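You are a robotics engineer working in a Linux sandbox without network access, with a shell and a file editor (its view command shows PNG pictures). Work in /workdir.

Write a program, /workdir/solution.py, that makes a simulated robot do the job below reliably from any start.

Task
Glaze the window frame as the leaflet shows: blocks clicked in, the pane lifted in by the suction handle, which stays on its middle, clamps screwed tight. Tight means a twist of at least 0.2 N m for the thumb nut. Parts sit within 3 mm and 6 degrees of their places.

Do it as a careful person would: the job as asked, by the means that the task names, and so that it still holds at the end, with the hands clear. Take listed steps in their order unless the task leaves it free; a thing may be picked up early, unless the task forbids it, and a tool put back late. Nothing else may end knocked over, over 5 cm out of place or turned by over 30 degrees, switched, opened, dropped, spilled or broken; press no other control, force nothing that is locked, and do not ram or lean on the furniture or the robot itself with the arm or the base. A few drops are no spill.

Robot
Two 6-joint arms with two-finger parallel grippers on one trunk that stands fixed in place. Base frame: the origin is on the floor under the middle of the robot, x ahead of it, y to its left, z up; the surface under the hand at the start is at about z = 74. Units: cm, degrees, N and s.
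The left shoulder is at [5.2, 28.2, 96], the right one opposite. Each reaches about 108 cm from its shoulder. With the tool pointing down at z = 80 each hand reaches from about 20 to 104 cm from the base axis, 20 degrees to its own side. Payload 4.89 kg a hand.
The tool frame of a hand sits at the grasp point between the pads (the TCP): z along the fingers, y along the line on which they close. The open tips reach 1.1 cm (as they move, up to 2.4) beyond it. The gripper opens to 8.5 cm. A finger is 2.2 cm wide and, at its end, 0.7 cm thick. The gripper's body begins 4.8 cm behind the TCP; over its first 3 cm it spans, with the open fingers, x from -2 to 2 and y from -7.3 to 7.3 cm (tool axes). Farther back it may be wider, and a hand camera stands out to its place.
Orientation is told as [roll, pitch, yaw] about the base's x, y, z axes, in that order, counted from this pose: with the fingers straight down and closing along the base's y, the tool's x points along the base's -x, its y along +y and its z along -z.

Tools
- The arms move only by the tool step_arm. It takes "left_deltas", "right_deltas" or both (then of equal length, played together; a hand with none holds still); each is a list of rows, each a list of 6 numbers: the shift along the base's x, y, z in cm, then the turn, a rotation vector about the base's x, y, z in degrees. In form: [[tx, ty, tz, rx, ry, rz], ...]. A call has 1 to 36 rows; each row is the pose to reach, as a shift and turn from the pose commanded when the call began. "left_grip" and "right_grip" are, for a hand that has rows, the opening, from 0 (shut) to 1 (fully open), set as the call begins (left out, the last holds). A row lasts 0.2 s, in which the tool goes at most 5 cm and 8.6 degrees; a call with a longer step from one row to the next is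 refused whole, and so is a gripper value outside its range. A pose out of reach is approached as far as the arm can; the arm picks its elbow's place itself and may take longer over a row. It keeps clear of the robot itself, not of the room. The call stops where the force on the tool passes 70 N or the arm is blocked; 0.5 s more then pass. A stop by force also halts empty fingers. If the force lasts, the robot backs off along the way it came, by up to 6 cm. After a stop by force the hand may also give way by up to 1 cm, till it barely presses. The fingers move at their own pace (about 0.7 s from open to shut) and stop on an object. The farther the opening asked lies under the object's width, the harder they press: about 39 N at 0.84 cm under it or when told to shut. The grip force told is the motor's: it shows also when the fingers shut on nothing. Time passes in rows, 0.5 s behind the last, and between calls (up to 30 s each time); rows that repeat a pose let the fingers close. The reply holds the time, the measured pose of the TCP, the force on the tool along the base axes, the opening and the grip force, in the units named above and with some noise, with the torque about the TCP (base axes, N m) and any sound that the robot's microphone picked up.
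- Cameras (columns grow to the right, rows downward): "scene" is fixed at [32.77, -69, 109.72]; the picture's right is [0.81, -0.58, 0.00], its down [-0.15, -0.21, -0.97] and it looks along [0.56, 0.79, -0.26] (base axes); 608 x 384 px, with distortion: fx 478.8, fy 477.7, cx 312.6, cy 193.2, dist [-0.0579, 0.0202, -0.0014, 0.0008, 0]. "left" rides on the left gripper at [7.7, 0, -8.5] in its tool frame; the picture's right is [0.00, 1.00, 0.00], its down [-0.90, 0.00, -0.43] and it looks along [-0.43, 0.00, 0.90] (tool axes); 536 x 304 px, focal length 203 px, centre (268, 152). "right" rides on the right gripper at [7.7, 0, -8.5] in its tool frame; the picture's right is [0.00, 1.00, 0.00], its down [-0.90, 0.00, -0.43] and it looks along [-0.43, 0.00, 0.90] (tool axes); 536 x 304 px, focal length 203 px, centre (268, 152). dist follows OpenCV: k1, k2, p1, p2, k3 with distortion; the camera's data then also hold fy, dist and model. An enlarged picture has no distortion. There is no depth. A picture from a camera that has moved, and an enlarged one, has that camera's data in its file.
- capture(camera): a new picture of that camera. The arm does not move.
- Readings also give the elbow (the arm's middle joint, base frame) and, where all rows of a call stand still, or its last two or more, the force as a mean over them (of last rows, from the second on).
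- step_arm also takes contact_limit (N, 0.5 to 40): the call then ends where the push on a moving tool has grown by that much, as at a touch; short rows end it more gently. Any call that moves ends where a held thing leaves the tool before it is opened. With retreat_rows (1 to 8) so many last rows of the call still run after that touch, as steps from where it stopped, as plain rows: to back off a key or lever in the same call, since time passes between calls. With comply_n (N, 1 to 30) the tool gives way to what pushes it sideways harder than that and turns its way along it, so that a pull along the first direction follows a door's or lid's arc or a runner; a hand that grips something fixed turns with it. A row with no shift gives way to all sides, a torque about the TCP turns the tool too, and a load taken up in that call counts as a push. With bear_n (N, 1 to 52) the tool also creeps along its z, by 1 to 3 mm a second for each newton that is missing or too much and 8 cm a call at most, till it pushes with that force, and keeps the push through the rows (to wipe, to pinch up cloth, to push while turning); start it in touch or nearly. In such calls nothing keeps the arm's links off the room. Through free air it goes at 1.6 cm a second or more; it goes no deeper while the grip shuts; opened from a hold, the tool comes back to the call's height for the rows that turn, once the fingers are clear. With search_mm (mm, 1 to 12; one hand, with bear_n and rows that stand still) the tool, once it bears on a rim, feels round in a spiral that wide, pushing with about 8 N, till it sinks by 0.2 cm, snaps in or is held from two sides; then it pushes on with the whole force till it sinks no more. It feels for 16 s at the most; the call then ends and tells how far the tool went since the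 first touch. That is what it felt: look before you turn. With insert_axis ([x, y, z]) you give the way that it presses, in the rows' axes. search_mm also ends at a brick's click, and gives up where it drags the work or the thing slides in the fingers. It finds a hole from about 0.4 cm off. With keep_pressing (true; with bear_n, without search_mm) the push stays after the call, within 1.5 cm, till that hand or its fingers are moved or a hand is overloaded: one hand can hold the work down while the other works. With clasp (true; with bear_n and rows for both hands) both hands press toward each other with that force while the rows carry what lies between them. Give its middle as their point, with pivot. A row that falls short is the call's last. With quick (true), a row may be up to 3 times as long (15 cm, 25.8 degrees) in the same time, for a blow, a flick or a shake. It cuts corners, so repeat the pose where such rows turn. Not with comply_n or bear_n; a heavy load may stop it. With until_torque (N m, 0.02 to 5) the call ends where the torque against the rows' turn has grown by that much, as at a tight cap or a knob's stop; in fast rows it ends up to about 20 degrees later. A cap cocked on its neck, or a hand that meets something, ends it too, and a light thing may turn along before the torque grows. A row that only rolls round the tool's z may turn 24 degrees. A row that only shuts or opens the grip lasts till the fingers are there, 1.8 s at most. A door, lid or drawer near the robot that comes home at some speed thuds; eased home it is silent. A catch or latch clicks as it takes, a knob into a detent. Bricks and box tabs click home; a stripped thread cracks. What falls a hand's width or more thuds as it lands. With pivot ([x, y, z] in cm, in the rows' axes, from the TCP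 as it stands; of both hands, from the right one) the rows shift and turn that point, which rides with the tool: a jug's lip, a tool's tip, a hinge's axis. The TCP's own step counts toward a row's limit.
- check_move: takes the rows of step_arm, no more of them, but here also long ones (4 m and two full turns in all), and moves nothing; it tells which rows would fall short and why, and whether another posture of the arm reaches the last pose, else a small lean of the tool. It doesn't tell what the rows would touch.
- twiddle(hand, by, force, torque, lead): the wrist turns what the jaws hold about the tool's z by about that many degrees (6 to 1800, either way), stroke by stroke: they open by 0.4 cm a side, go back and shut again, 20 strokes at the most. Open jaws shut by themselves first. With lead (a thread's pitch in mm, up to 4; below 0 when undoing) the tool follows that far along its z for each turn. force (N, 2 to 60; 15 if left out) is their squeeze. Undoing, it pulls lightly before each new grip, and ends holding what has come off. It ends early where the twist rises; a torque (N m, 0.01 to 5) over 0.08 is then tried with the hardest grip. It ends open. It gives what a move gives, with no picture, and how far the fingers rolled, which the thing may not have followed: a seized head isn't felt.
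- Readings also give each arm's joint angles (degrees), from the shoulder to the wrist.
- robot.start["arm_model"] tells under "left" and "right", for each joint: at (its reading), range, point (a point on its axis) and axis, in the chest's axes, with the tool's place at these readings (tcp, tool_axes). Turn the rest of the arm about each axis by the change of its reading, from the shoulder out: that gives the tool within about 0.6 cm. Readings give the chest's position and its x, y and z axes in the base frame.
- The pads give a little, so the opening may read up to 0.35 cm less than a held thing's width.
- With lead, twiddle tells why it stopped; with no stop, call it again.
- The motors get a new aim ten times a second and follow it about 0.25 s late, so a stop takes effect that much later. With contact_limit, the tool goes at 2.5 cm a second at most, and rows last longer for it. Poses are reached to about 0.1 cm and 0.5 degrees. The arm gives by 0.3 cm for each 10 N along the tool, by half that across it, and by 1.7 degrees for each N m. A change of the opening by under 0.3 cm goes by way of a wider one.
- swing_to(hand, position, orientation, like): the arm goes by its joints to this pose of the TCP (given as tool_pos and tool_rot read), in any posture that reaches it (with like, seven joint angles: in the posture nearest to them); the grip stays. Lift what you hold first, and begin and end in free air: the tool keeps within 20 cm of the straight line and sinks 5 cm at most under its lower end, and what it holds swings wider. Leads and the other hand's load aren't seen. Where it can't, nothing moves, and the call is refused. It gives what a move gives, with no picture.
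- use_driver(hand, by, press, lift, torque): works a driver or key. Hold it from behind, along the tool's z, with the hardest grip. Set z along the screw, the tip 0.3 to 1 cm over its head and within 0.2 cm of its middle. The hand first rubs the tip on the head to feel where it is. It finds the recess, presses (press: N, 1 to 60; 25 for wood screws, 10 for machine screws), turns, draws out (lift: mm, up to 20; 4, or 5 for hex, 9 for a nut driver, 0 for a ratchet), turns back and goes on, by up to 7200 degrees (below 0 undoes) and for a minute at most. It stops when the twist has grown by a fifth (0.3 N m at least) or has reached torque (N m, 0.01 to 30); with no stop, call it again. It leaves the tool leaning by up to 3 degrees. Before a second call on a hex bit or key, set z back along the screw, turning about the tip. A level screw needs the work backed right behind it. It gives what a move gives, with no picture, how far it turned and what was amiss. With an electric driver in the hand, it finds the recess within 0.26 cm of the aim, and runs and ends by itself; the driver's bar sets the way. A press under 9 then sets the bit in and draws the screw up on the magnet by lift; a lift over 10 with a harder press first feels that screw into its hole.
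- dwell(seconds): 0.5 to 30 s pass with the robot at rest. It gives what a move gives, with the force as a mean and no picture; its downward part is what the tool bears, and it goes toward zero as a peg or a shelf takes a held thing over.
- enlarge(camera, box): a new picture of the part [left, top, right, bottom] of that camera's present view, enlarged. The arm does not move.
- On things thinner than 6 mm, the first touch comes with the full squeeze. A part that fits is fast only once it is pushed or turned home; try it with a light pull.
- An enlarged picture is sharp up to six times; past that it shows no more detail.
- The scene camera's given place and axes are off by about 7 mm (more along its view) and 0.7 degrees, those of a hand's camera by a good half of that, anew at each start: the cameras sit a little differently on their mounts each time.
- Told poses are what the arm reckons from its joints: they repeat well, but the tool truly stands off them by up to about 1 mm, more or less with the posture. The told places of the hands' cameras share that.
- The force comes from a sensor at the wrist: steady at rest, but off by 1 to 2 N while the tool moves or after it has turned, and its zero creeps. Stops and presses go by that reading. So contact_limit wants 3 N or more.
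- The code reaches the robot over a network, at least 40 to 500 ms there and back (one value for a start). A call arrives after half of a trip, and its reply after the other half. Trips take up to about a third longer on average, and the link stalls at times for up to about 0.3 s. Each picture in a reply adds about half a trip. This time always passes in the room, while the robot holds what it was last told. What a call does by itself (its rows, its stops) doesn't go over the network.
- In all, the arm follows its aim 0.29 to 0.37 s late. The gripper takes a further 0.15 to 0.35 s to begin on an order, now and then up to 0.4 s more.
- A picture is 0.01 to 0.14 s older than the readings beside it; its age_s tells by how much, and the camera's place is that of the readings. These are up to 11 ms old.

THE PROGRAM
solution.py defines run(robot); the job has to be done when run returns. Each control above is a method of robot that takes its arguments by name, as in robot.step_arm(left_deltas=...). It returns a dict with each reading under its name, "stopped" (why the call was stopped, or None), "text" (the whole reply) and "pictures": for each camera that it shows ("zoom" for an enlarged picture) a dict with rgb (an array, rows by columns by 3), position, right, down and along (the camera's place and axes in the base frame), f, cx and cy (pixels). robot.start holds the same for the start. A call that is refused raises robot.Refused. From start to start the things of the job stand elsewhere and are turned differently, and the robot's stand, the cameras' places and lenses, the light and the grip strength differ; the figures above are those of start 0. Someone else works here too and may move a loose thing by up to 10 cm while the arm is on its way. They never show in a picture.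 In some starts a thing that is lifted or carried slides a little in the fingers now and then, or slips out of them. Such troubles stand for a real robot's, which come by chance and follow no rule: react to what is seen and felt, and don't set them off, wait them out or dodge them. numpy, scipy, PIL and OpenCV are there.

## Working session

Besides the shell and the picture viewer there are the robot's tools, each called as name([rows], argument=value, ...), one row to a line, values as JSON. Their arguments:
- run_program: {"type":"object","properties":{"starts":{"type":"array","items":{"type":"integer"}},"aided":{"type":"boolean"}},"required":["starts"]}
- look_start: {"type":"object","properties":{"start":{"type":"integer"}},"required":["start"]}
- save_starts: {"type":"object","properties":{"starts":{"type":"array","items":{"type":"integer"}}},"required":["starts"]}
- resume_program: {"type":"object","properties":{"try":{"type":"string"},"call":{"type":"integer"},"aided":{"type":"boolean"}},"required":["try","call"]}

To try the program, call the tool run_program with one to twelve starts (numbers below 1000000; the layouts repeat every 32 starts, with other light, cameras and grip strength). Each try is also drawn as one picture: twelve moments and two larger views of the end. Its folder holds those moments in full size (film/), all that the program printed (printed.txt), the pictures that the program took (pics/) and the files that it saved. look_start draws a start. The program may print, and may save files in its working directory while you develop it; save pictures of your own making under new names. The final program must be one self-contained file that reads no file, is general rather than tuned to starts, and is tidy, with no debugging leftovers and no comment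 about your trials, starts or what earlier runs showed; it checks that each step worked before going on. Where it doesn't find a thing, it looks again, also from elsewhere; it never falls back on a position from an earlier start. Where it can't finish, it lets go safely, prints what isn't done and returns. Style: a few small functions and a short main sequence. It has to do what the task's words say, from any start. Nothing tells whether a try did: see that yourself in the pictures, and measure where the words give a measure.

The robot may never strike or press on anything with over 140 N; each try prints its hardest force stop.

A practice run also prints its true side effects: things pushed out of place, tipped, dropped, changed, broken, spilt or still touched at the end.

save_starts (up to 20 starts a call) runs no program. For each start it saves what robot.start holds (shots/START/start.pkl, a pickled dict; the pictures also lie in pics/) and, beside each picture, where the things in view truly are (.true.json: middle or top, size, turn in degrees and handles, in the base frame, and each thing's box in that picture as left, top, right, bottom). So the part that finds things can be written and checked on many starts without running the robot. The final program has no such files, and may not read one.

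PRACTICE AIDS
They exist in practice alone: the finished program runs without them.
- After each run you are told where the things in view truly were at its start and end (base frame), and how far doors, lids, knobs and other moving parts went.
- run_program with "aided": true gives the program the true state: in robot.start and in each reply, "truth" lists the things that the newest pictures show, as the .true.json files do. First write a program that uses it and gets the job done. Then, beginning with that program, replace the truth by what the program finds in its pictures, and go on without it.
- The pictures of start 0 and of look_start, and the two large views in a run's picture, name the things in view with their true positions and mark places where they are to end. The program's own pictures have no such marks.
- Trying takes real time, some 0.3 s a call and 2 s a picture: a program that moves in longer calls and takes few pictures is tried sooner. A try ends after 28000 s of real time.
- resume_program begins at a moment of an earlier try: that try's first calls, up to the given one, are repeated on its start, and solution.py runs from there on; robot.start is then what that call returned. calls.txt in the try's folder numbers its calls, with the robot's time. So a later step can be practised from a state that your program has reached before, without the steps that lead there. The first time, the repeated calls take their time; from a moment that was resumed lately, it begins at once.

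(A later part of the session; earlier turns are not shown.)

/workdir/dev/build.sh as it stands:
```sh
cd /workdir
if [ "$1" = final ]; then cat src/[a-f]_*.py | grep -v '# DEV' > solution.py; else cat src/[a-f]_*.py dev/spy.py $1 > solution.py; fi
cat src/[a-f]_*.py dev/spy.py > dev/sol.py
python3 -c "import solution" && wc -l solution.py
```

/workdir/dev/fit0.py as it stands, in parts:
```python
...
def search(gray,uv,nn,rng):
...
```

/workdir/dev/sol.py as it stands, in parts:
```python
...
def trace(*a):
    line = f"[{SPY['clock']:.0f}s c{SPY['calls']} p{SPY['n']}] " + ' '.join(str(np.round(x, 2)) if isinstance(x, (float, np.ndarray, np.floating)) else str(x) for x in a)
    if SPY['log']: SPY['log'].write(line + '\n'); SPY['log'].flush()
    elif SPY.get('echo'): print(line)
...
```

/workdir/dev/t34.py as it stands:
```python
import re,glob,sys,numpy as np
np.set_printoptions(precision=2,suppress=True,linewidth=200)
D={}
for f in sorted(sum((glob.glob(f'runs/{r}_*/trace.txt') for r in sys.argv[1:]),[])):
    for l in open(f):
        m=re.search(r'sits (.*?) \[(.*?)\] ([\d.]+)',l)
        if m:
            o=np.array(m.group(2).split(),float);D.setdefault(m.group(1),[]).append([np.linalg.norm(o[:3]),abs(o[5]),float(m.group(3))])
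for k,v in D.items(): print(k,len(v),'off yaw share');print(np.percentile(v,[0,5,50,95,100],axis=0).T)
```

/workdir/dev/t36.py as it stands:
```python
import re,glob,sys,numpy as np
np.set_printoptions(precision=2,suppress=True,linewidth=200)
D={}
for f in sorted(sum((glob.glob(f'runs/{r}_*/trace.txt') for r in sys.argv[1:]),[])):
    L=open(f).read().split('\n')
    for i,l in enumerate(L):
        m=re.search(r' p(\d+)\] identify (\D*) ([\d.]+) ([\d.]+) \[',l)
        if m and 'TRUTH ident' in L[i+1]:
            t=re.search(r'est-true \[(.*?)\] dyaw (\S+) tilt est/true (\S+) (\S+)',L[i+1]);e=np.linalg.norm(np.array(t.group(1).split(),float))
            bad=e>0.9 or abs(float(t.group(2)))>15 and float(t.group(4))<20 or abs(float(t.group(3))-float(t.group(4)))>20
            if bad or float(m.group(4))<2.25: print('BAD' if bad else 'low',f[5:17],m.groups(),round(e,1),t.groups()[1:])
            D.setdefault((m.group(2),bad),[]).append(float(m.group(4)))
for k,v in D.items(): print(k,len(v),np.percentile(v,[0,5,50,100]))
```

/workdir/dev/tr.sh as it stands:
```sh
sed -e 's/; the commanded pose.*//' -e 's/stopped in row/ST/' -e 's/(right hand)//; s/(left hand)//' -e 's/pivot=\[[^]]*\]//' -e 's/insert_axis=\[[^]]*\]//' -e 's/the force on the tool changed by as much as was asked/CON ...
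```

run_program(starts=[194,206,193,196,197,199,201,203,204,205,207,226], aided=true)

```text
start 194: the program ran to its end; ended at 1314 s after 588 calls; force stops 0; side effects: none; picture: runs/032_start194/film.png
truly, at the start (base frame, cm): black-edged pane middle [89.5, 31.3, 78.7], turned -90.0 degrees; suction handle middle [68.6, 17.7, 76.6], turned 63.0 degrees; glass clamp middle [106.8, -13.8, 74.6], turned -56.0 degrees; glass clamp middle [90.3, -34.3, 74.6], turned -127.0 degrees; glass clamp middle [94.7, -23.4, 74.6], turned -141.0 degrees; glass clamp middle [103.6, -31.0, 74.6], turned 73.0 degrees; setting block middle [86.9, -22.3, 74.8], turned 49.0 degrees; thumb nut middle [74.8, -23.2, 74.8], turned 34.0 degrees; setting block middle [80.6, -21.7, 74.8], turned -2.0 degrees; thumb nut middle [78.9, -37.5, 74.8], turned -21.0 degrees; setting block middle [67.5, -20.0, 74.8], turned 120.0 degrees; thumb nut middle [67.9, -15.3, 74.8], turned 123.0 degrees; setting block middle [77.5, -28.3, 74.8], turned -101.0 degrees; thumb nut middle [84.5, -47.3, 74.8], turned 157.0 degrees
truly, at the end (base frame, cm): black-edged pane middle [85.5, 0.4, 78.9], turned -90.0 degrees; suction handle middle [85.5, 0.9, 81.7], turned 90.0 degrees; glass clamp middle [77.2, -5.0, 79.7], turned -90.0 degrees; glass clamp middle [93.8, -3.0, 79.7], turned 90.0 degrees; glass clamp middle [77.1, 5.5, 79.7], turned -90.0 degrees; glass clamp middle [93.8, 5.7, 79.7], turned 90.0 degrees; setting block middle [79.8, 5.6, 77.9], turned 90.0 degrees; thumb nut middle [95.2, -3.0, 81.1], turned 59.0 degrees; setting block middle [79.8, -5.0, 77.9], turned -90.0 degrees; thumb nut middle [75.8, 5.6, 81.1], turned 141.0 degrees; setting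 block middle [91.2, 5.6, 77.9], turned 90.0 degrees; thumb nut middle [95.2, 5.6, 81.1], turned 159.0 degrees; setting block middle [91.2, -3.0, 77.9], turned -90.0 degrees; thumb nut middle [75.8, -5.0, 81.1], turned -46.0 degrees
Beginning this step anew: the thumb nut is not where it was
All parts are fitted.
clock 1313.7 calls 588 pics 80 cpu 61

start 206: the program ran to its end; ended at 1365 s after 503 calls; force stops 0; side effects: none; picture: runs/032_start206/film.png
truly, at the start (base frame, cm): black-edged pane middle [84.5, 31.3, 78.7], turned -90.0 degrees; suction handle middle [65.0, 26.2, 76.9], turned 54.0 degrees; glass clamp middle [79.2, -23.9, 74.6], turned -35.0 degrees; glass clamp middle [89.0, -22.5, 74.6], turned 41.0 degrees; glass clamp middle [102.8, -28.9, 74.6], turned -140.0 degrees; glass clamp middle [74.1, -41.5, 74.6], turned -1.0 degrees; setting block middle [76.0, -18.1, 74.8], turned 21.0 degrees; thumb nut middle [64.2, -26.2, 74.8], turned 75.0 degrees; setting block middle [62.4, -17.5, 74.8], turned -114.0 degrees; thumb nut middle [86.1, -37.8, 74.8], turned 88.0 degrees; setting block middle [73.4, -23.1, 74.8], turned -48.0 degrees; thumb nut middle [68.5, -38.5, 74.8], turned 79.0 degrees; setting block middle [84.5, -29.4, 74.8], turned -88.0 degrees; thumb nut middle [101.1, -36.4, 74.8], turned 47.0 degrees
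truly, at the end (base frame, cm): black-edged pane middle [80.5, 0.4, 78.9], turned -90.0 degrees; suction handle middle [80.5, 1.0, 81.7], turned 91.0 degrees; glass clamp middle [89.0, -3.0, 79.7], turned 90.0 degrees; glass clamp middle [72.1, 5.6, 79.7], turned -90.0 degrees; glass clamp middle [72.0, -4.9, 79.7], turned -90.0 degrees; glass clamp middle [88.9, 5.6, 79.7], turned 90.0 degrees; setting block middle [74.8, -5.0, 77.9], turned 90.0 degrees; thumb nut middle [90.2, 5.6, 81.1], turned 132.0 degrees; thumb nut middle [70.8, 5.6, 81.1], turned 4.0 degrees; setting block middle [86.2, -3.0, 77.9], turned -90.0 degrees; setting block middle [74.8, 5.6, 77.9], turned -90.0 degrees; thumb nut middle [70.8, -5.0, 81.1], turned -164.0 degrees
All parts are fitted.
clock 1365.0 calls 503 pics 72 cpu 45

start 193: the program ran to its end; ended at 1192 s after 510 calls; force stops 0; side effects: none; picture: runs/032_start193/film.png
truly, at the start (base frame, cm): black-edged pane middle [84.5, 31.3, 78.7], turned -90.0 degrees; suction handle middle [64.2, 28.1, 76.9], turned -115.0 degrees; glass clamp middle [92.2, -23.1, 74.6], turned -130.0 degrees; glass clamp middle [84.4, -28.9, 74.6], turned 65.0 degrees; glass clamp middle [83.9, -38.5, 74.6], turned 115.0 degrees; glass clamp middle [91.0, -45.3, 74.6], turned -22.0 degrees; setting block middle [71.6, -19.1, 74.8], turned 145.0 degrees; thumb nut middle [85.6, -20.5, 74.8], turned -93.0 degrees; setting block middle [62.7, -13.2, 74.8], turned -111.0 degrees; thumb nut middle [64.0, -24.4, 74.8], turned 17.0 degrees; setting block middle [75.8, -22.0, 74.8], turned -15.0 degrees; thumb nut middle [69.9, -52.5, 74.8], turned 45.0 degrees; setting block middle [69.8, -33.3, 74.8], turned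 -134.0 degrees; thumb nut middle [72.3, -38.6, 74.8], turned -120.0 degrees
truly, at the end (base frame, cm): black-edged pane middle [80.5, 0.4, 78.9], turned -90.0 degrees; suction handle middle [80.5, 0.9, 81.7], turned -89.0 degrees; glass clamp middle [72.1, 5.7, 79.7], turned -90.0 degrees; glass clamp middle [88.9, -3.0, 79.7], turned 90.0 degrees; glass clamp middle [88.8, 5.7, 79.7], turned 90.0 degrees; glass clamp middle [72.1, -4.9, 79.7], turned -90.0 degrees; thumb nut middle [70.8, -5.0, 81.1], turned 54.0 degrees; thumb nut middle [90.2, 5.6, 81.1], turned 59.0 degrees; setting block middle [74.8, -5.0, 77.9], turned -90.0 degrees; thumb nut middle [90.2, -3.0, 81.1], turned 120.0 degrees; setting block middle [86.2, -3.0, 77.9], turned -90.0 degrees; thumb nut middle [70.8, 5.6, 81.1], turned 47.0 degrees
All parts are fitted.
clock 1191.7 calls 510 pics 72 cpu 48

start 196: the program ran to its end; ended at 1191 s after 516 calls; force stops 0; side effects: none; picture: runs/032_start196/film.png
truly, at the start (base frame, cm): black-edged pane middle [84.5, 31.3, 78.7], turned -90.0 degrees; suction handle middle [62.9, 17.2, 76.6], turned -171.0 degrees; glass clamp middle [91.9, -21.3, 74.6], turned -124.0 degrees; glass clamp middle [85.0, -28.0, 74.6], turned 85.0 degrees; glass clamp middle [97.0, -29.9, 74.6], turned -74.0 degrees; glass clamp middle [83.6, -34.7, 74.6], turned 60.0 degrees; setting block middle [85.9, -22.7, 74.8], turned -85.0 degrees; thumb nut middle [58.9, -9.1, 74.8], turned 62.0 degrees; setting block middle [63.2, -14.5, 74.8], turned -123.0 degrees; thumb nut middle [62.1, -21.0, 74.8], turned 120.0 degrees; setting block middle [73.4, -25.5, 74.8], turned 111.0 degrees; thumb nut middle [77.8, -18.5, 74.8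], turned 108.0 degrees; setting block middle [72.9, -20.7, 74.8], turned -116.0 degrees; thumb nut middle [100.8, -36.1, 74.8], turned 6.0 degrees
truly, at the end (base frame, cm): black-edged pane middle [80.5, 0.4, 78.9], turned -90.0 degrees; suction handle middle [80.5, 1.0, 81.7], turned -90.0 degrees; glass clamp middle [72.1, -5.0, 79.7], turned -90.0 degrees; glass clamp middle [88.9, 5.6, 79.7], turned 90.0 degrees; glass clamp middle [72.1, 5.6, 79.7], turned -90.0 degrees; glass clamp middle [88.9, -3.0, 79.7], turned 90.0 degrees; setting block middle [74.8, -5.0, 77.9], turned -90.0 degrees; thumb nut middle [90.2, 5.6, 81.1], turned 113.0 degrees; thumb nut middle [90.2, -3.0, 81.1], turned 63.0 degrees; setting block middle [86.2, -3.0, 77.9], turned 90.0 degrees; thumb nut middle [70.8, 5.6, 81.1], turned -179.0 degrees; thumb nut middle [70.8, -5.0, 81.1], turned 167.0 degrees
All parts are fitted.
clock 1190.5 calls 516 pics 71 cpu 43

start 197: the program ran to its end; ended at 1344 s after 561 calls; force stops 0; side effects: none; picture: runs/032_start197/film.png
truly, at the start (base frame, cm): black-edged pane middle [89.5, 41.3, 78.7], turned -90.0 degrees; suction handle middle [70.8, 32.6, 76.8], turned -84.0 degrees; glass clamp middle [95.6, -15.6, 74.6], turned 177.0 degrees; glass clamp middle [87.2, -12.1, 74.6], turned -79.0 degrees; glass clamp middle [97.0, -25.6, 74.6], turned -68.0 degrees; glass clamp middle [89.9, -24.2, 74.6], turned -40.0 degrees; setting block middle [80.9, -10.7, 74.8], turned 161.0 degrees; thumb nut middle [102.1, -6.7, 74.8], turned -56.0 degrees; setting block middle [68.0, 2.4, 74.8], turned -6.0 degrees; thumb nut middle [75.3, -34.5, 74.8], turned 72.0 degrees; setting block middle [70.0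, -14.0, 74.8], turned -129.0 degrees; thumb nut middle [81.3, -27.0, 74.8], turned 72.0 degrees; setting block middle [74.7, -19.2, 74.8], turned -119.0 degrees; thumb nut middle [66.7, -23.6, 74.8], turned -179.0 degrees
truly, at the end (base frame, cm): black-edged pane middle [85.5, 10.4, 78.9], turned -90.0 degrees; suction handle middle [85.5, 10.9, 81.7], turned 90.0 degrees; glass clamp middle [93.9, 7.0, 79.7], turned 90.0 degrees; glass clamp middle [94.0, 15.6, 79.7], turned 90.0 degrees; glass clamp middle [77.2, 5.0, 79.7], turned -90.0 degrees; glass clamp middle [77.1, 15.6, 79.7], turned -90.0 degrees; thumb nut middle [75.8, 5.0, 81.1], turned 39.0 degrees; thumb nut middle [75.8, 15.6, 81.1], turned -31.0 degrees; setting block middle [91.2, 7.0, 77.9], turned -90.0 degrees; thumb nut middle [95.2, 7.0, 81.1], turned 113.0 degrees; thumb nut middle [95.2, 15.6, 81.1], turned -136.0 degrees
Beginning this step anew: the thumb nut slipped out of the fingers
Beginning this step anew: the thumb nut slipped out of the fingers
All parts are fitted.
clock 1344.0 calls 561 pics 82 cpu 57

start 199: the program ran to its end; ended at 1237 s after 544 calls; force stops 0; side effects: none; picture: runs/032_start199/film.png
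truly, at the start (base frame, cm): black-edged pane middle [84.5, 36.3, 78.7], turned -90.0 degrees; suction handle middle [63.9, 19.4, 76.6], turned -47.0 degrees; glass clamp middle [91.0, -17.2, 74.6], turned 94.0 degrees; glass clamp middle [93.8, -25.4, 74.6], turned 7.0 degrees; glass clamp middle [82.3, -23.0, 74.6], turned -120.0 degrees; glass clamp middle [92.1, -39.4, 74.6], turned -137.0 degrees; setting block middle [79.5, -16.6, 74.8], turned 116.0 degrees; thumb nut middle [71.9, -30.6, 74.8], turned 108.0 degrees; setting block middle [74.1, -13.9, 74.8], turned 128.0 degrees; thumb nut middle [76.3, -41.3, 74.8], turned -151.0 degrees; setting block middle [65.0, -25.0, 74.8], turned -109.0 degrees; thumb nut middle [63.3, -15.3, 74.8], turned 54.0 degrees; setting block middle [68.1, -16.3, 74.8], turned -110.0 degrees; thumb nut middle [65.8, -35.1, 74.8], turned 138.0 degrees
truly, at the end (base frame, cm): black-edged pane middle [80.4, 5.4, 78.9], turned -90.0 degrees; suction handle middle [80.5, 6.0, 81.7], turned 90.0 degrees; glass clamp middle [72.1, 0.1, 79.7], turned -90.0 degrees; glass clamp middle [72.1, 10.6, 79.7], turned -90.0 degrees; glass clamp middle [88.9, 10.6, 79.7], turned 90.0 degrees; glass clamp middle [88.9, 2.0, 79.7], turned 90.0 degrees; setting block middle [74.8, 0.0, 77.9], turned 90.0 degrees; thumb nut middle [70.8, 10.6, 81.1], turned -60.0 degrees; thumb nut middle [70.8, 0.0, 81.1], turned 17.0 degrees; thumb nut middle [90.2, 10.6, 81.1], turned -145.0 degrees; thumb nut middle [90.2, 2.0, 81.1], turned -180.0 degrees
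Beginning this step anew: no glass clamp is within reach
Beginning this step anew: the thumb nut slipped out of the fingers
All parts are fitted.
clock 1237.0 calls 544 pics 85 cpu 57

start 201: the program ran to its end; ended at 1197 s after 524 calls; force stops 0; side effects: none; picture: runs/032_start201/film.png
truly, at the start (base frame, cm): black-edged pane middle [84.5, 31.3, 78.7], turned -90.0 degrees; suction handle middle [65.5, 27.8, 76.9], turned -30.0 degrees; glass clamp middle [84.1, -22.8, 74.6], turned -38.0 degrees; glass clamp middle [85.6, -31.6, 74.6], turned 111.0 degrees; glass clamp middle [100.9, -36.5, 74.6], turned 0.0 degrees; glass clamp middle [80.9, -41.2, 74.6], turned 24.0 degrees; setting block middle [73.0, -20.9, 74.8], turned 139.0 degrees; thumb nut middle [66.0, -35.8, 74.8], turned 123.0 degrees; setting block middle [66.5, -25.3, 74.8], turned -40.0 degrees; thumb nut middle [94.6, -18.0, 74.8], turned 127.0 degrees; setting block middle [77.8, -22.8, 74.8], turned 73.0 degrees; thumb nut middle [71.3, -51.5, 74.8], turned -155.0 degrees; setting block middle [79.8, -35.0, 74.8], turned 90.0 degrees; thumb nut middle [65.7, -18.2, 74.8], turned 77.0 degrees
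truly, at the end (base frame, cm): black-edged pane middle [80.5, 0.4, 78.9], turned -90.0 degrees; suction handle middle [80.5, 1.0, 81.7], turned 91.0 degrees; glass clamp middle [72.1, 5.6, 79.7], turned -90.0 degrees; glass clamp middle [88.9, 5.7, 79.7], turned 90.0 degrees; glass clamp middle [72.2, -4.9, 79.7], turned -90.0 degrees; glass clamp middle [88.9, -2.9, 79.7], turned 90.0 degrees; thumb nut middle [90.2, -3.0, 81.1], turned -176.0 degrees; thumb nut middle [70.8, -5.0, 81.1], turned -84.0 degrees; setting block middle [74.8, -5.0, 77.9], turned 90.0 degrees; thumb nut middle [70.8, 5.6, 81.1], turned 25.0 degrees; setting block middle [86.2, -3.0, 77.9], turned 90.0 degrees; thumb nut middle [90.2, 5.6, 81.1], turned 98.0 degrees
Beginning this step anew: the setting block is not where it was
All parts are fitted.
clock 1196.7 calls 524 pics 87 cpu 57

start 203: the program ran to its end; ended at 1378 s after 501 calls; force stops 0; side effects: none; picture: runs/032_start203/film.png
truly, at the start (base frame, cm): black-edged pane middle [84.5, 26.3, 78.7], turned -90.0 degrees; suction handle middle [61.3, 13.8, 76.6], turned 79.0 degrees; glass clamp middle [91.6, -23.9, 74.6], turned 73.0 degrees; glass clamp middle [86.8, -37.8, 74.6], turned 8.0 degrees; glass clamp middle [97.3, -45.0, 74.6], turned 178.0 degrees; glass clamp middle [81.2, -48.4, 74.6], turned -123.0 degrees; setting block middle [79.0, -25.6, 74.8], turned -103.0 degrees; thumb nut middle [68.8, -37.6, 74.8], turned 50.0 degrees; setting block middle [75.4, -24.3, 74.8], turned 80.0 degrees; thumb nut middle [63.3, -4.3, 74.8], turned -127.0 degrees; setting block middle [70.4, -30.5, 74.8], turned 179.0 degrees; thumb nut middle [62.8, -17.9, 74.8], turned 128.0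 degrees; setting block middle [89.7, -29.4, 74.8], turned 116.0 degrees; thumb nut middle [78.0, -41.4, 74.8], turned 163.0 degrees
truly, at the end (base frame, cm): black-edged pane middle [80.5, -4.7, 78.9], turned -89.0 degrees; suction handle middle [80.5, -4.0, 81.7], turned 91.0 degrees; glass clamp middle [72.1, -10.0, 79.7], turned -90.0 degrees; glass clamp middle [88.9, -8.0, 79.7], turned 90.0 degrees; glass clamp middle [72.2, 0.6, 79.7], turned -90.0 degrees; glass clamp middle [88.8, 0.6, 79.7], turned 90.0 degrees; thumb nut middle [90.2, -8.0, 81.1], turned 133.0 degrees; setting block middle [74.8, 0.6, 77.9], turned 90.0 degrees; thumb nut middle [70.8, 0.6, 81.1], turned 13.0 degrees; thumb nut middle [90.2, 0.6, 81.1], turned 174.0 degrees; thumb nut middle [70.8, -10.0, 81.1], turned -26.0 degrees
All parts are fitted.
clock 1377.6 calls 501 pics 74 cpu 49

start 204: the program ran to its end; ended at 1214 s after 545 calls; force stops 0; side effects: none; picture: runs/032_start204/film.png
truly, at the start (base frame, cm): black-edged pane middle [84.5, 31.3, 78.7], turned -90.0 degrees; suction handle middle [70.5, 19.8, 76.6], turned 104.0 degrees; glass clamp middle [95.4, -23.5, 74.6], turned -170.0 degrees; glass clamp middle [100.9, -31.2, 74.6], turned -154.0 degrees; glass clamp middle [98.0, -39.2, 74.6], turned -66.0 degrees; glass clamp middle [90.9, -53.9, 74.6], turned -128.0 degrees; setting block middle [76.3, -20.6, 74.8], turned -123.0 degrees; thumb nut middle [64.9, -36.4, 74.8], turned 107.0 degrees; setting block middle [71.9, -25.3, 74.8], turned 124.0 degrees; thumb nut middle [65.3, -23.0, 74.8], turned 117.0 degrees; setting block middle [79.6, -33.2, 74.8], turned -103.0 degrees; thumb nut middle [84.8, -37.1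, 74.8], turned 6.0 degrees; setting block middle [90.1, -34.3, 74.8], turned 42.0 degrees; thumb nut middle [86.9, -24.6, 74.8], turned -40.0 degrees
truly, at the end (base frame, cm): black-edged pane middle [80.5, 0.4, 78.9], turned -90.0 degrees; suction handle middle [80.5, 1.0, 81.7], turned -90.0 degrees; glass clamp middle [88.9, -3.0, 79.7], turned 90.0 degrees; glass clamp middle [72.2, -5.0, 79.7], turned -90.0 degrees; glass clamp middle [72.0, 5.6, 79.7], turned -90.0 degrees; glass clamp middle [88.9, 5.6, 79.7], turned 90.0 degrees; thumb nut middle [90.2, -3.0, 81.1], turned 164.0 degrees; setting block middle [86.2, 5.6, 77.9], turned 90.0 degrees; thumb nut middle [90.2, 5.6, 81.1], turned 163.0 degrees; setting block middle [86.2, -3.0, 77.9], turned -90.0 degrees; thumb nut middle [70.8, 5.6, 81.1], turned 163.0 degrees; setting block middle [74.8, -5.0, 77.9], turned 90.0 degrees; thumb nut middle [70.8, -5.0, 81.1], turned 106.0 degrees
Beginning this step anew: the setting block is not where it was
All parts are fitted.
clock 1213.7 calls 545 pics 93 cpu 58

start 205: the program ran to its end; ended at 1167 s after 513 calls; force stops 0; side effects: none; picture: runs/032_start205/film.png
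truly, at the start (base frame, cm): black-edged pane middle [84.5, 26.3, 78.7], turned -90.0 degrees; suction handle middle [67.8, 19.4, 76.9], turned -115.0 degrees; glass clamp middle [97.0, -25.5, 74.6], turned 81.0 degrees; glass clamp middle [93.9, -34.2, 74.6], turned 104.0 degrees; glass clamp middle [104.4, -29.1, 74.6], turned 171.0 degrees; glass clamp middle [98.9, -51.8, 74.6], turned 27.0 degrees; setting block middle [76.1, -26.9, 74.8], turned -165.0 degrees; thumb nut middle [67.5, -37.6, 74.8], turned 15.0 degrees; setting block middle [72.6, -30.9, 74.8], turned -137.0 degrees; thumb nut middle [84.4, -29.1, 74.8], turned -38.0 degrees; setting block middle [65.3, -30.7, 74.8], turned -1.0 degrees; thumb nut middle [78.0, -48.4, 74.8], turned 121.0 degrees; setting block middle [82.9, -36.1, 74.8], turned -71.0 degrees; thumb nut middle [62.8, -46.0, 74.8], turned -140.0 degrees
truly, at the end (base frame, cm): black-edged pane middle [80.5, -4.7, 78.9], turned -90.0 degrees; suction handle middle [80.6, -4.0, 81.7], turned 90.0 degrees; glass clamp middle [88.9, -7.9, 79.7], turned 90.0 degrees; glass clamp middle [89.0, 0.6, 79.7], turned 90.0 degrees; glass clamp middle [72.1, -10.0, 79.7], turned -90.0 degrees; glass clamp middle [72.1, 0.7, 79.7], turned -90.0 degrees; thumb nut middle [90.2, -8.0, 81.1], turned 106.0 degrees; setting block middle [86.2, 0.6, 77.9], turned -90.0 degrees; thumb nut middle [70.8, -10.0, 81.1], turned 117.0 degrees; thumb nut middle [70.8, 0.6, 81.1], turned -65.0 degrees; setting block middle [74.8, 0.6, 77.9], turned -90.0 degrees; thumb nut middle [90.2, 0.6, 81.1], turned -68.0 degrees
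All parts are fitted.
clock 1167.3 calls 513 pics 73 cpu 49

start 207: the program ran to its end; ended at 1290 s after 522 calls; force stops 0; side effects: none; picture: runs/032_start207/film.png
truly, at the start (base frame, cm): black-edged pane middle [84.5, 26.3, 78.7], turned -90.0 degrees; suction handle middle [63.9, 17.5, 76.6], turned -43.0 degrees; glass clamp middle [86.4, -27.9, 74.6], turned -93.0 degrees; glass clamp middle [87.2, -32.9, 74.6], turned -58.0 degrees; glass clamp middle [79.3, -40.6, 74.6], turned -5.0 degrees; glass clamp middle [91.6, -48.5, 74.6], turned 4.0 degrees; setting block middle [72.9, -26.7, 74.8], turned 111.0 degrees; thumb nut middle [66.3, -36.7, 74.8], turned -9.0 degrees; setting block middle [62.7, -17.5, 74.8], turned -126.0 degrees; thumb nut middle [60.8, -23.9, 74.8], turned -98.0 degrees; setting block middle [69.8, -31.0, 74.8], turned -128.0 degrees; thumb nut middle [66.4, -52.1, 74.8], turned 35.0 degrees; setting block middle [80.5, -32.4, 74.8], turned -102.0 degrees; thumb nut middle [63.5, -46.1, 74.8], turned 175.0 degrees
truly, at the end (base frame, cm): black-edged pane middle [80.5, -4.7, 78.9], turned -90.0 degrees; suction handle middle [80.5, -4.0, 81.7], turned -90.0 degrees; glass clamp middle [88.9, 0.6, 79.7], turned 90.0 degrees; glass clamp middle [72.1, 0.6, 79.7], turned -90.0 degrees; glass clamp middle [89.0, -8.0, 79.7], turned 90.0 degrees; glass clamp middle [72.1, -10.0, 79.7], turned -90.0 degrees; setting block middle [74.8, 0.6, 77.9], turned 90.0 degrees; thumb nut middle [70.8, 0.6, 81.1], turned 159.0 degrees; setting block middle [86.2, 0.6, 77.9], turned -90.0 degrees; thumb nut middle [90.2, 0.6, 81.1], turned -72.0 degrees; setting block middle [86.2, -8.0, 77.9], turned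 -90.0 degrees; thumb nut middle [70.8, -10.0, 81.1], turned -161.0 degrees; thumb nut middle [90.2, -8.0, 81.1], turned -84.0 degrees
Beginning this step anew: the thumb nut is not where it was
All parts are fitted.
clock 1290.3 calls 522 pics 76 cpu 48

start 226: the program ran to its end; ended at 1413 s after 552 calls; force stops 0; side effects: none; picture: runs/032_start226/film.png
truly, at the start (base frame, cm): black-edged pane middle [89.5, 31.3, 78.7], turned -90.0 degrees; suction handle middle [68.6, 17.7, 76.6], turned 63.0 degrees; glass clamp middle [106.8, -13.8, 74.6], turned -56.0 degrees; glass clamp middle [90.3, -34.3, 74.6], turned -127.0 degrees; glass clamp middle [94.7, -23.4, 74.6], turned -141.0 degrees; glass clamp middle [103.6, -31.0, 74.6], turned 73.0 degrees; setting block middle [86.9, -22.3, 74.8], turned 49.0 degrees; thumb nut middle [74.8, -23.2, 74.8], turned 34.0 degrees; setting block middle [80.6, -21.7, 74.8], turned -2.0 degrees; thumb nut middle [78.9, -37.5, 74.8], turned -21.0 degrees; setting block middle [67.5, -20.0, 74.8], turned 120.0 degrees; thumb nut middle [67.9, -15.3, 74.8], turned 123.0 degrees; setting block middle [77.5, -28.3, 74.8], turned -101.0 degrees; thumb nut middle [84.5, -47.3, 74.8], turned 157.0 degrees
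truly, at the end (base frame, cm): black-edged pane middle [85.5, 0.4, 78.9], turned -90.0 degrees; suction handle middle [85.5, 1.0, 81.7], turned 90.0 degrees; glass clamp middle [77.2, -5.0, 79.7], turned -90.0 degrees; glass clamp middle [93.8, -2.9, 79.7], turned 90.0 degrees; glass clamp middle [77.2, 5.6, 79.7], turned -90.0 degrees; glass clamp middle [93.9, 5.7, 79.7], turned 90.0 degrees; thumb nut middle [95.2, -3.0, 81.1], turned 79.0 degrees; setting block middle [79.8, -5.0, 77.9], turned -90.0 degrees; thumb nut middle [75.8, 5.6, 81.1], turned 150.0 degrees; setting block middle [91.2, 5.6, 77.9], turned 90.0 degrees; thumb nut middle [95.2, 5.6, 81.1], turned 153.0 degrees; setting block middle [91.2, -3.0, 77.9], turned -90.0 degrees; thumb nut middle [75.8, -5.0, 81.1], turned -47.0 degrees
All parts are fitted.
clock 1413.1 calls 552 pics 74 cpu 54
```

```bash
cd /workdir && python3 dev/t36.py 032 | head -14; python3 dev/t34.py 030 032; grep -hoE "heard[^|]*" runs/03[02]_*/trace.txt | sed 's/[0-9.]\+/N/g' | sort | uniq -c | sort -rn | head; python3 - <<'E'
import re,glob,numpy as np
for f in sorted(glob.glob('/workdir/runs/032_*/trace.txt')):
    m=max((np.linalg.norm(eval(x.group(1))),l[:20]) for l in open(f) for x in [re.search(r' F (\[.*?\])',l)] if x)
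    print(f[14:26],round(m[0]),m[1],sum('search_mm' in l for l in open(f)),[l.split('leaflet')[1].strip() for l in open(f) if 'leaflet' in l])
E
sh dev/tr.sh 032_start199 | grep -E "PLAN|RETRY" | grep -B3 -A3 "within reach" | cut -c1-180; sh dev/tr.sh 032_start199 | grep  "identify glass" | head -4
```

```text
BAD 032_start193 ('28', 'suction handle', '0.63', '2.45') 0.5 ('27.88', '0.0', '7')
low 032_start197 ('74', 'thumb nut', '0.55', '2.16') 0.4 ('0.35', '12.84', '0')
BAD 032_start199 ('18', 'suction handle', '0.82', '2.58') 0.0 ('44.64', '0.0', '0')
BAD 032_start199 ('48', 'glass clamp', '0.84', '2.2') 1.6 ('-7.66', '164.89', '0')
low 032_start201 ('41', 'glass clamp', '0.68', '2.12') 0.5 ('2.38', '0.0', '0')
BAD 032_start203 ('25', 'thumb nut', '0.5', '2.03') 18.1 ('0.19', '90.0', '0')
BAD 032_start205 ('18', 'glass clamp', '0.79', '2.38') 1.7 ('94.49', '10.62', '0')
('setting block', False) 101 [2.6  2.82 2.96 2.98]
('glass clamp', False) 112 [2.12 2.63 2.78 2.92]
('thumb nut', False) 124 [2.16 2.65 2.87 2.98]
('suction handle', True) 2 [2.45 2.46 2.52 2.58]
('suction handle', False) 26 [2.55 2.6  2.83 2.92]
('pane', False) 12 [2.27 2.31 2.72 2.76]
('glass clamp', np.True_) 2 [2.2  2.21 2.29 2.38]
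setting block 96 off yaw share
[[0.   0.   0.02 0.06 0.08]
 [0.   0.01 0.21 0.55 1.56]
 [0.83 0.93 0.97 1.   1.  ]]
suction handle 24 off yaw share
[[0.01 0.01 0.05 0.11 0.12]
 [0.04 0.05 0.22 0.44 0.53]
 [0.89 0.9  0.92 0.96 0.98]]
pane 24 off yaw share
[[0.01 0.01 0.04 0.07 0.08]
 [0.   0.01 0.17 0.43 0.47]
 [0.62 0.66 0.79 0.83 0.86]]
glass clamp 96 off yaw share
[[0.   0.02 0.05 0.11 0.13]
 [0.   0.03 0.18 0.54 0.7 ]
 [0.29 0.76 0.88 0.96 0.97]]
thumb nut 92 off yaw share
[[0.   0.   0.03 0.09 0.12]
 [0.01 0.04 0.73 2.49 3.51]
 [0.64 0.74 0.9  0.96 0.99]]
     97 heard: snap 
      3 heard: pop
      2 heard: snap
032_start193 12 [796s c366 p65]   .  0 ['[23.9 -4.8 -3.8] [10. -0.  0.]']
032_start194 10 [1166s c533 p79]   . 0 ['[13.4 12.7 -3.8] [ 0. -0.  0.]']
032_start196 17 [1126s c481 p70]   . 0 ['[19.  -4.1 -3.8] [ 0. -0.  0.]']
032_start197 17 [1291s c533 p81]   . 1 ['[19.  11.3 -3.8] [-7.5  0.   0. ]']
032_start199 15 [465s c219 p69]   .  0 ['[26.7  6.4 -3.8] [-2.5  0.   0. ]']
032_start201 11 [368s c196 p72]   .  0 ['[21.8  1.5 -3.8] [-10.   0.   0.]']
032_start203 6 [1100s c411 p70]   . 0 ['[22.5 14.1 -3.8] [-7.5  0.   0. ]']
032_start204 10 [477s c246 p83]   .  0 ['[19.   0.8 -3.8] [ 0. -0.  0.]']
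032_start205 9 [840s c395 p69]   .  0 ['[25.3  3.6 -3.8] [10. -0.  0.]']
032_start206 13 [913s c357 p65]   .  1 ['[26.   7.1 -3.8] [-7.5  0.   0. ]']
032_start207 12 [718s c317 p64]   .  0 ['[ 20.4 -11.8  -3.8] [ 5. -0.  0.]']
032_start226 10 [1058s c438 p70]   . 0 ['[13.4 12.7 -3.8] [ 0. -0.  0.]']
[231s c128 p48] PLAN glass clamp right [ 81.05 -22.36  73.99] [-30.26  25.     0.  ] [90.19 10.57 79.09] [-179.98   25.      0.  ] fitting_plan tilts 0.0 0.0
[258s c140 p51] PLAN glass clamp right [ 91.07 -38.5   73.99] [-46.32  10.     0.  ] [90.19  1.97 79.09] [-179.98   10.      0.  ] fitting_plan tilts 0.0 0.0
[287s c152 p54] PLAN glass clamp right [ 93.99 -26.73  73.99] [-83.73  -0.     0.  ] [70.79 10.56 79.09] [-179.98   -0.      0.  ] fitting_plan tilts 0.0 0.0
[317s c165 p57] RETRY no glass clamp is within reach
[329s c176 p64] PLAN glass clamp right [ 99.9  -20.61  73.99] [ 12.77 -10.     0.  ] [70.79 -0.04 79.09] [-179.98  -10.      0.  ] fitting_plan tilts 0.0 0.0
[356s c188 p67] PLAN thumb nut left [ 63.34 -15.34  73.99] [-38.48  -0.     0.  ] [90.19 10.57 80.29] [145.02  -0.     0.  ] fitting_plan tilts 0.0 0.0
[533s c247 p70] PLAN thumb nut right [ 65.72 -35.04  73.99] [ -8.67 -15.     0.  ] [90.19  1.97 80.29] [ 70.02 -15.     0.  ] fitting_plan tilts 0.0 0.0
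[57s c38 p19] identify glass clamp 0.98 2.79 [ 81.05 -22.36  73.99] [149.74  -0.     0.  ]
[57s c39 p20] identify glass clamp 1.0 2.79 [ 91.07 -38.5   73.99] [133.68  -0.     0.  ]
[69s c46 p26] identify glass clamp 1.0 2.74 [ 92.38 -17.15  73.99] [ 4.29 -0.    0.  ]
[69s c47 p27] identify glass clamp 0.95 2.68 [ 93.99 -26.73  73.99] [-83.73  -0.     0.  ]
```

```bash
cd /workdir && sh dev/build.sh final && grep -nE "SPY|trace|DEV|truth|open\(" solution.py; python3 -m pyflakes solution.py 2>&1 | head; awk 'length>115' solution.py | wc -l; md5sum solution.py
```

```text
1178 solution.py
python3.13: No module named pyflakes
0
9f60341d671f77ef69c0df7c9519f9d5  solution.py
```

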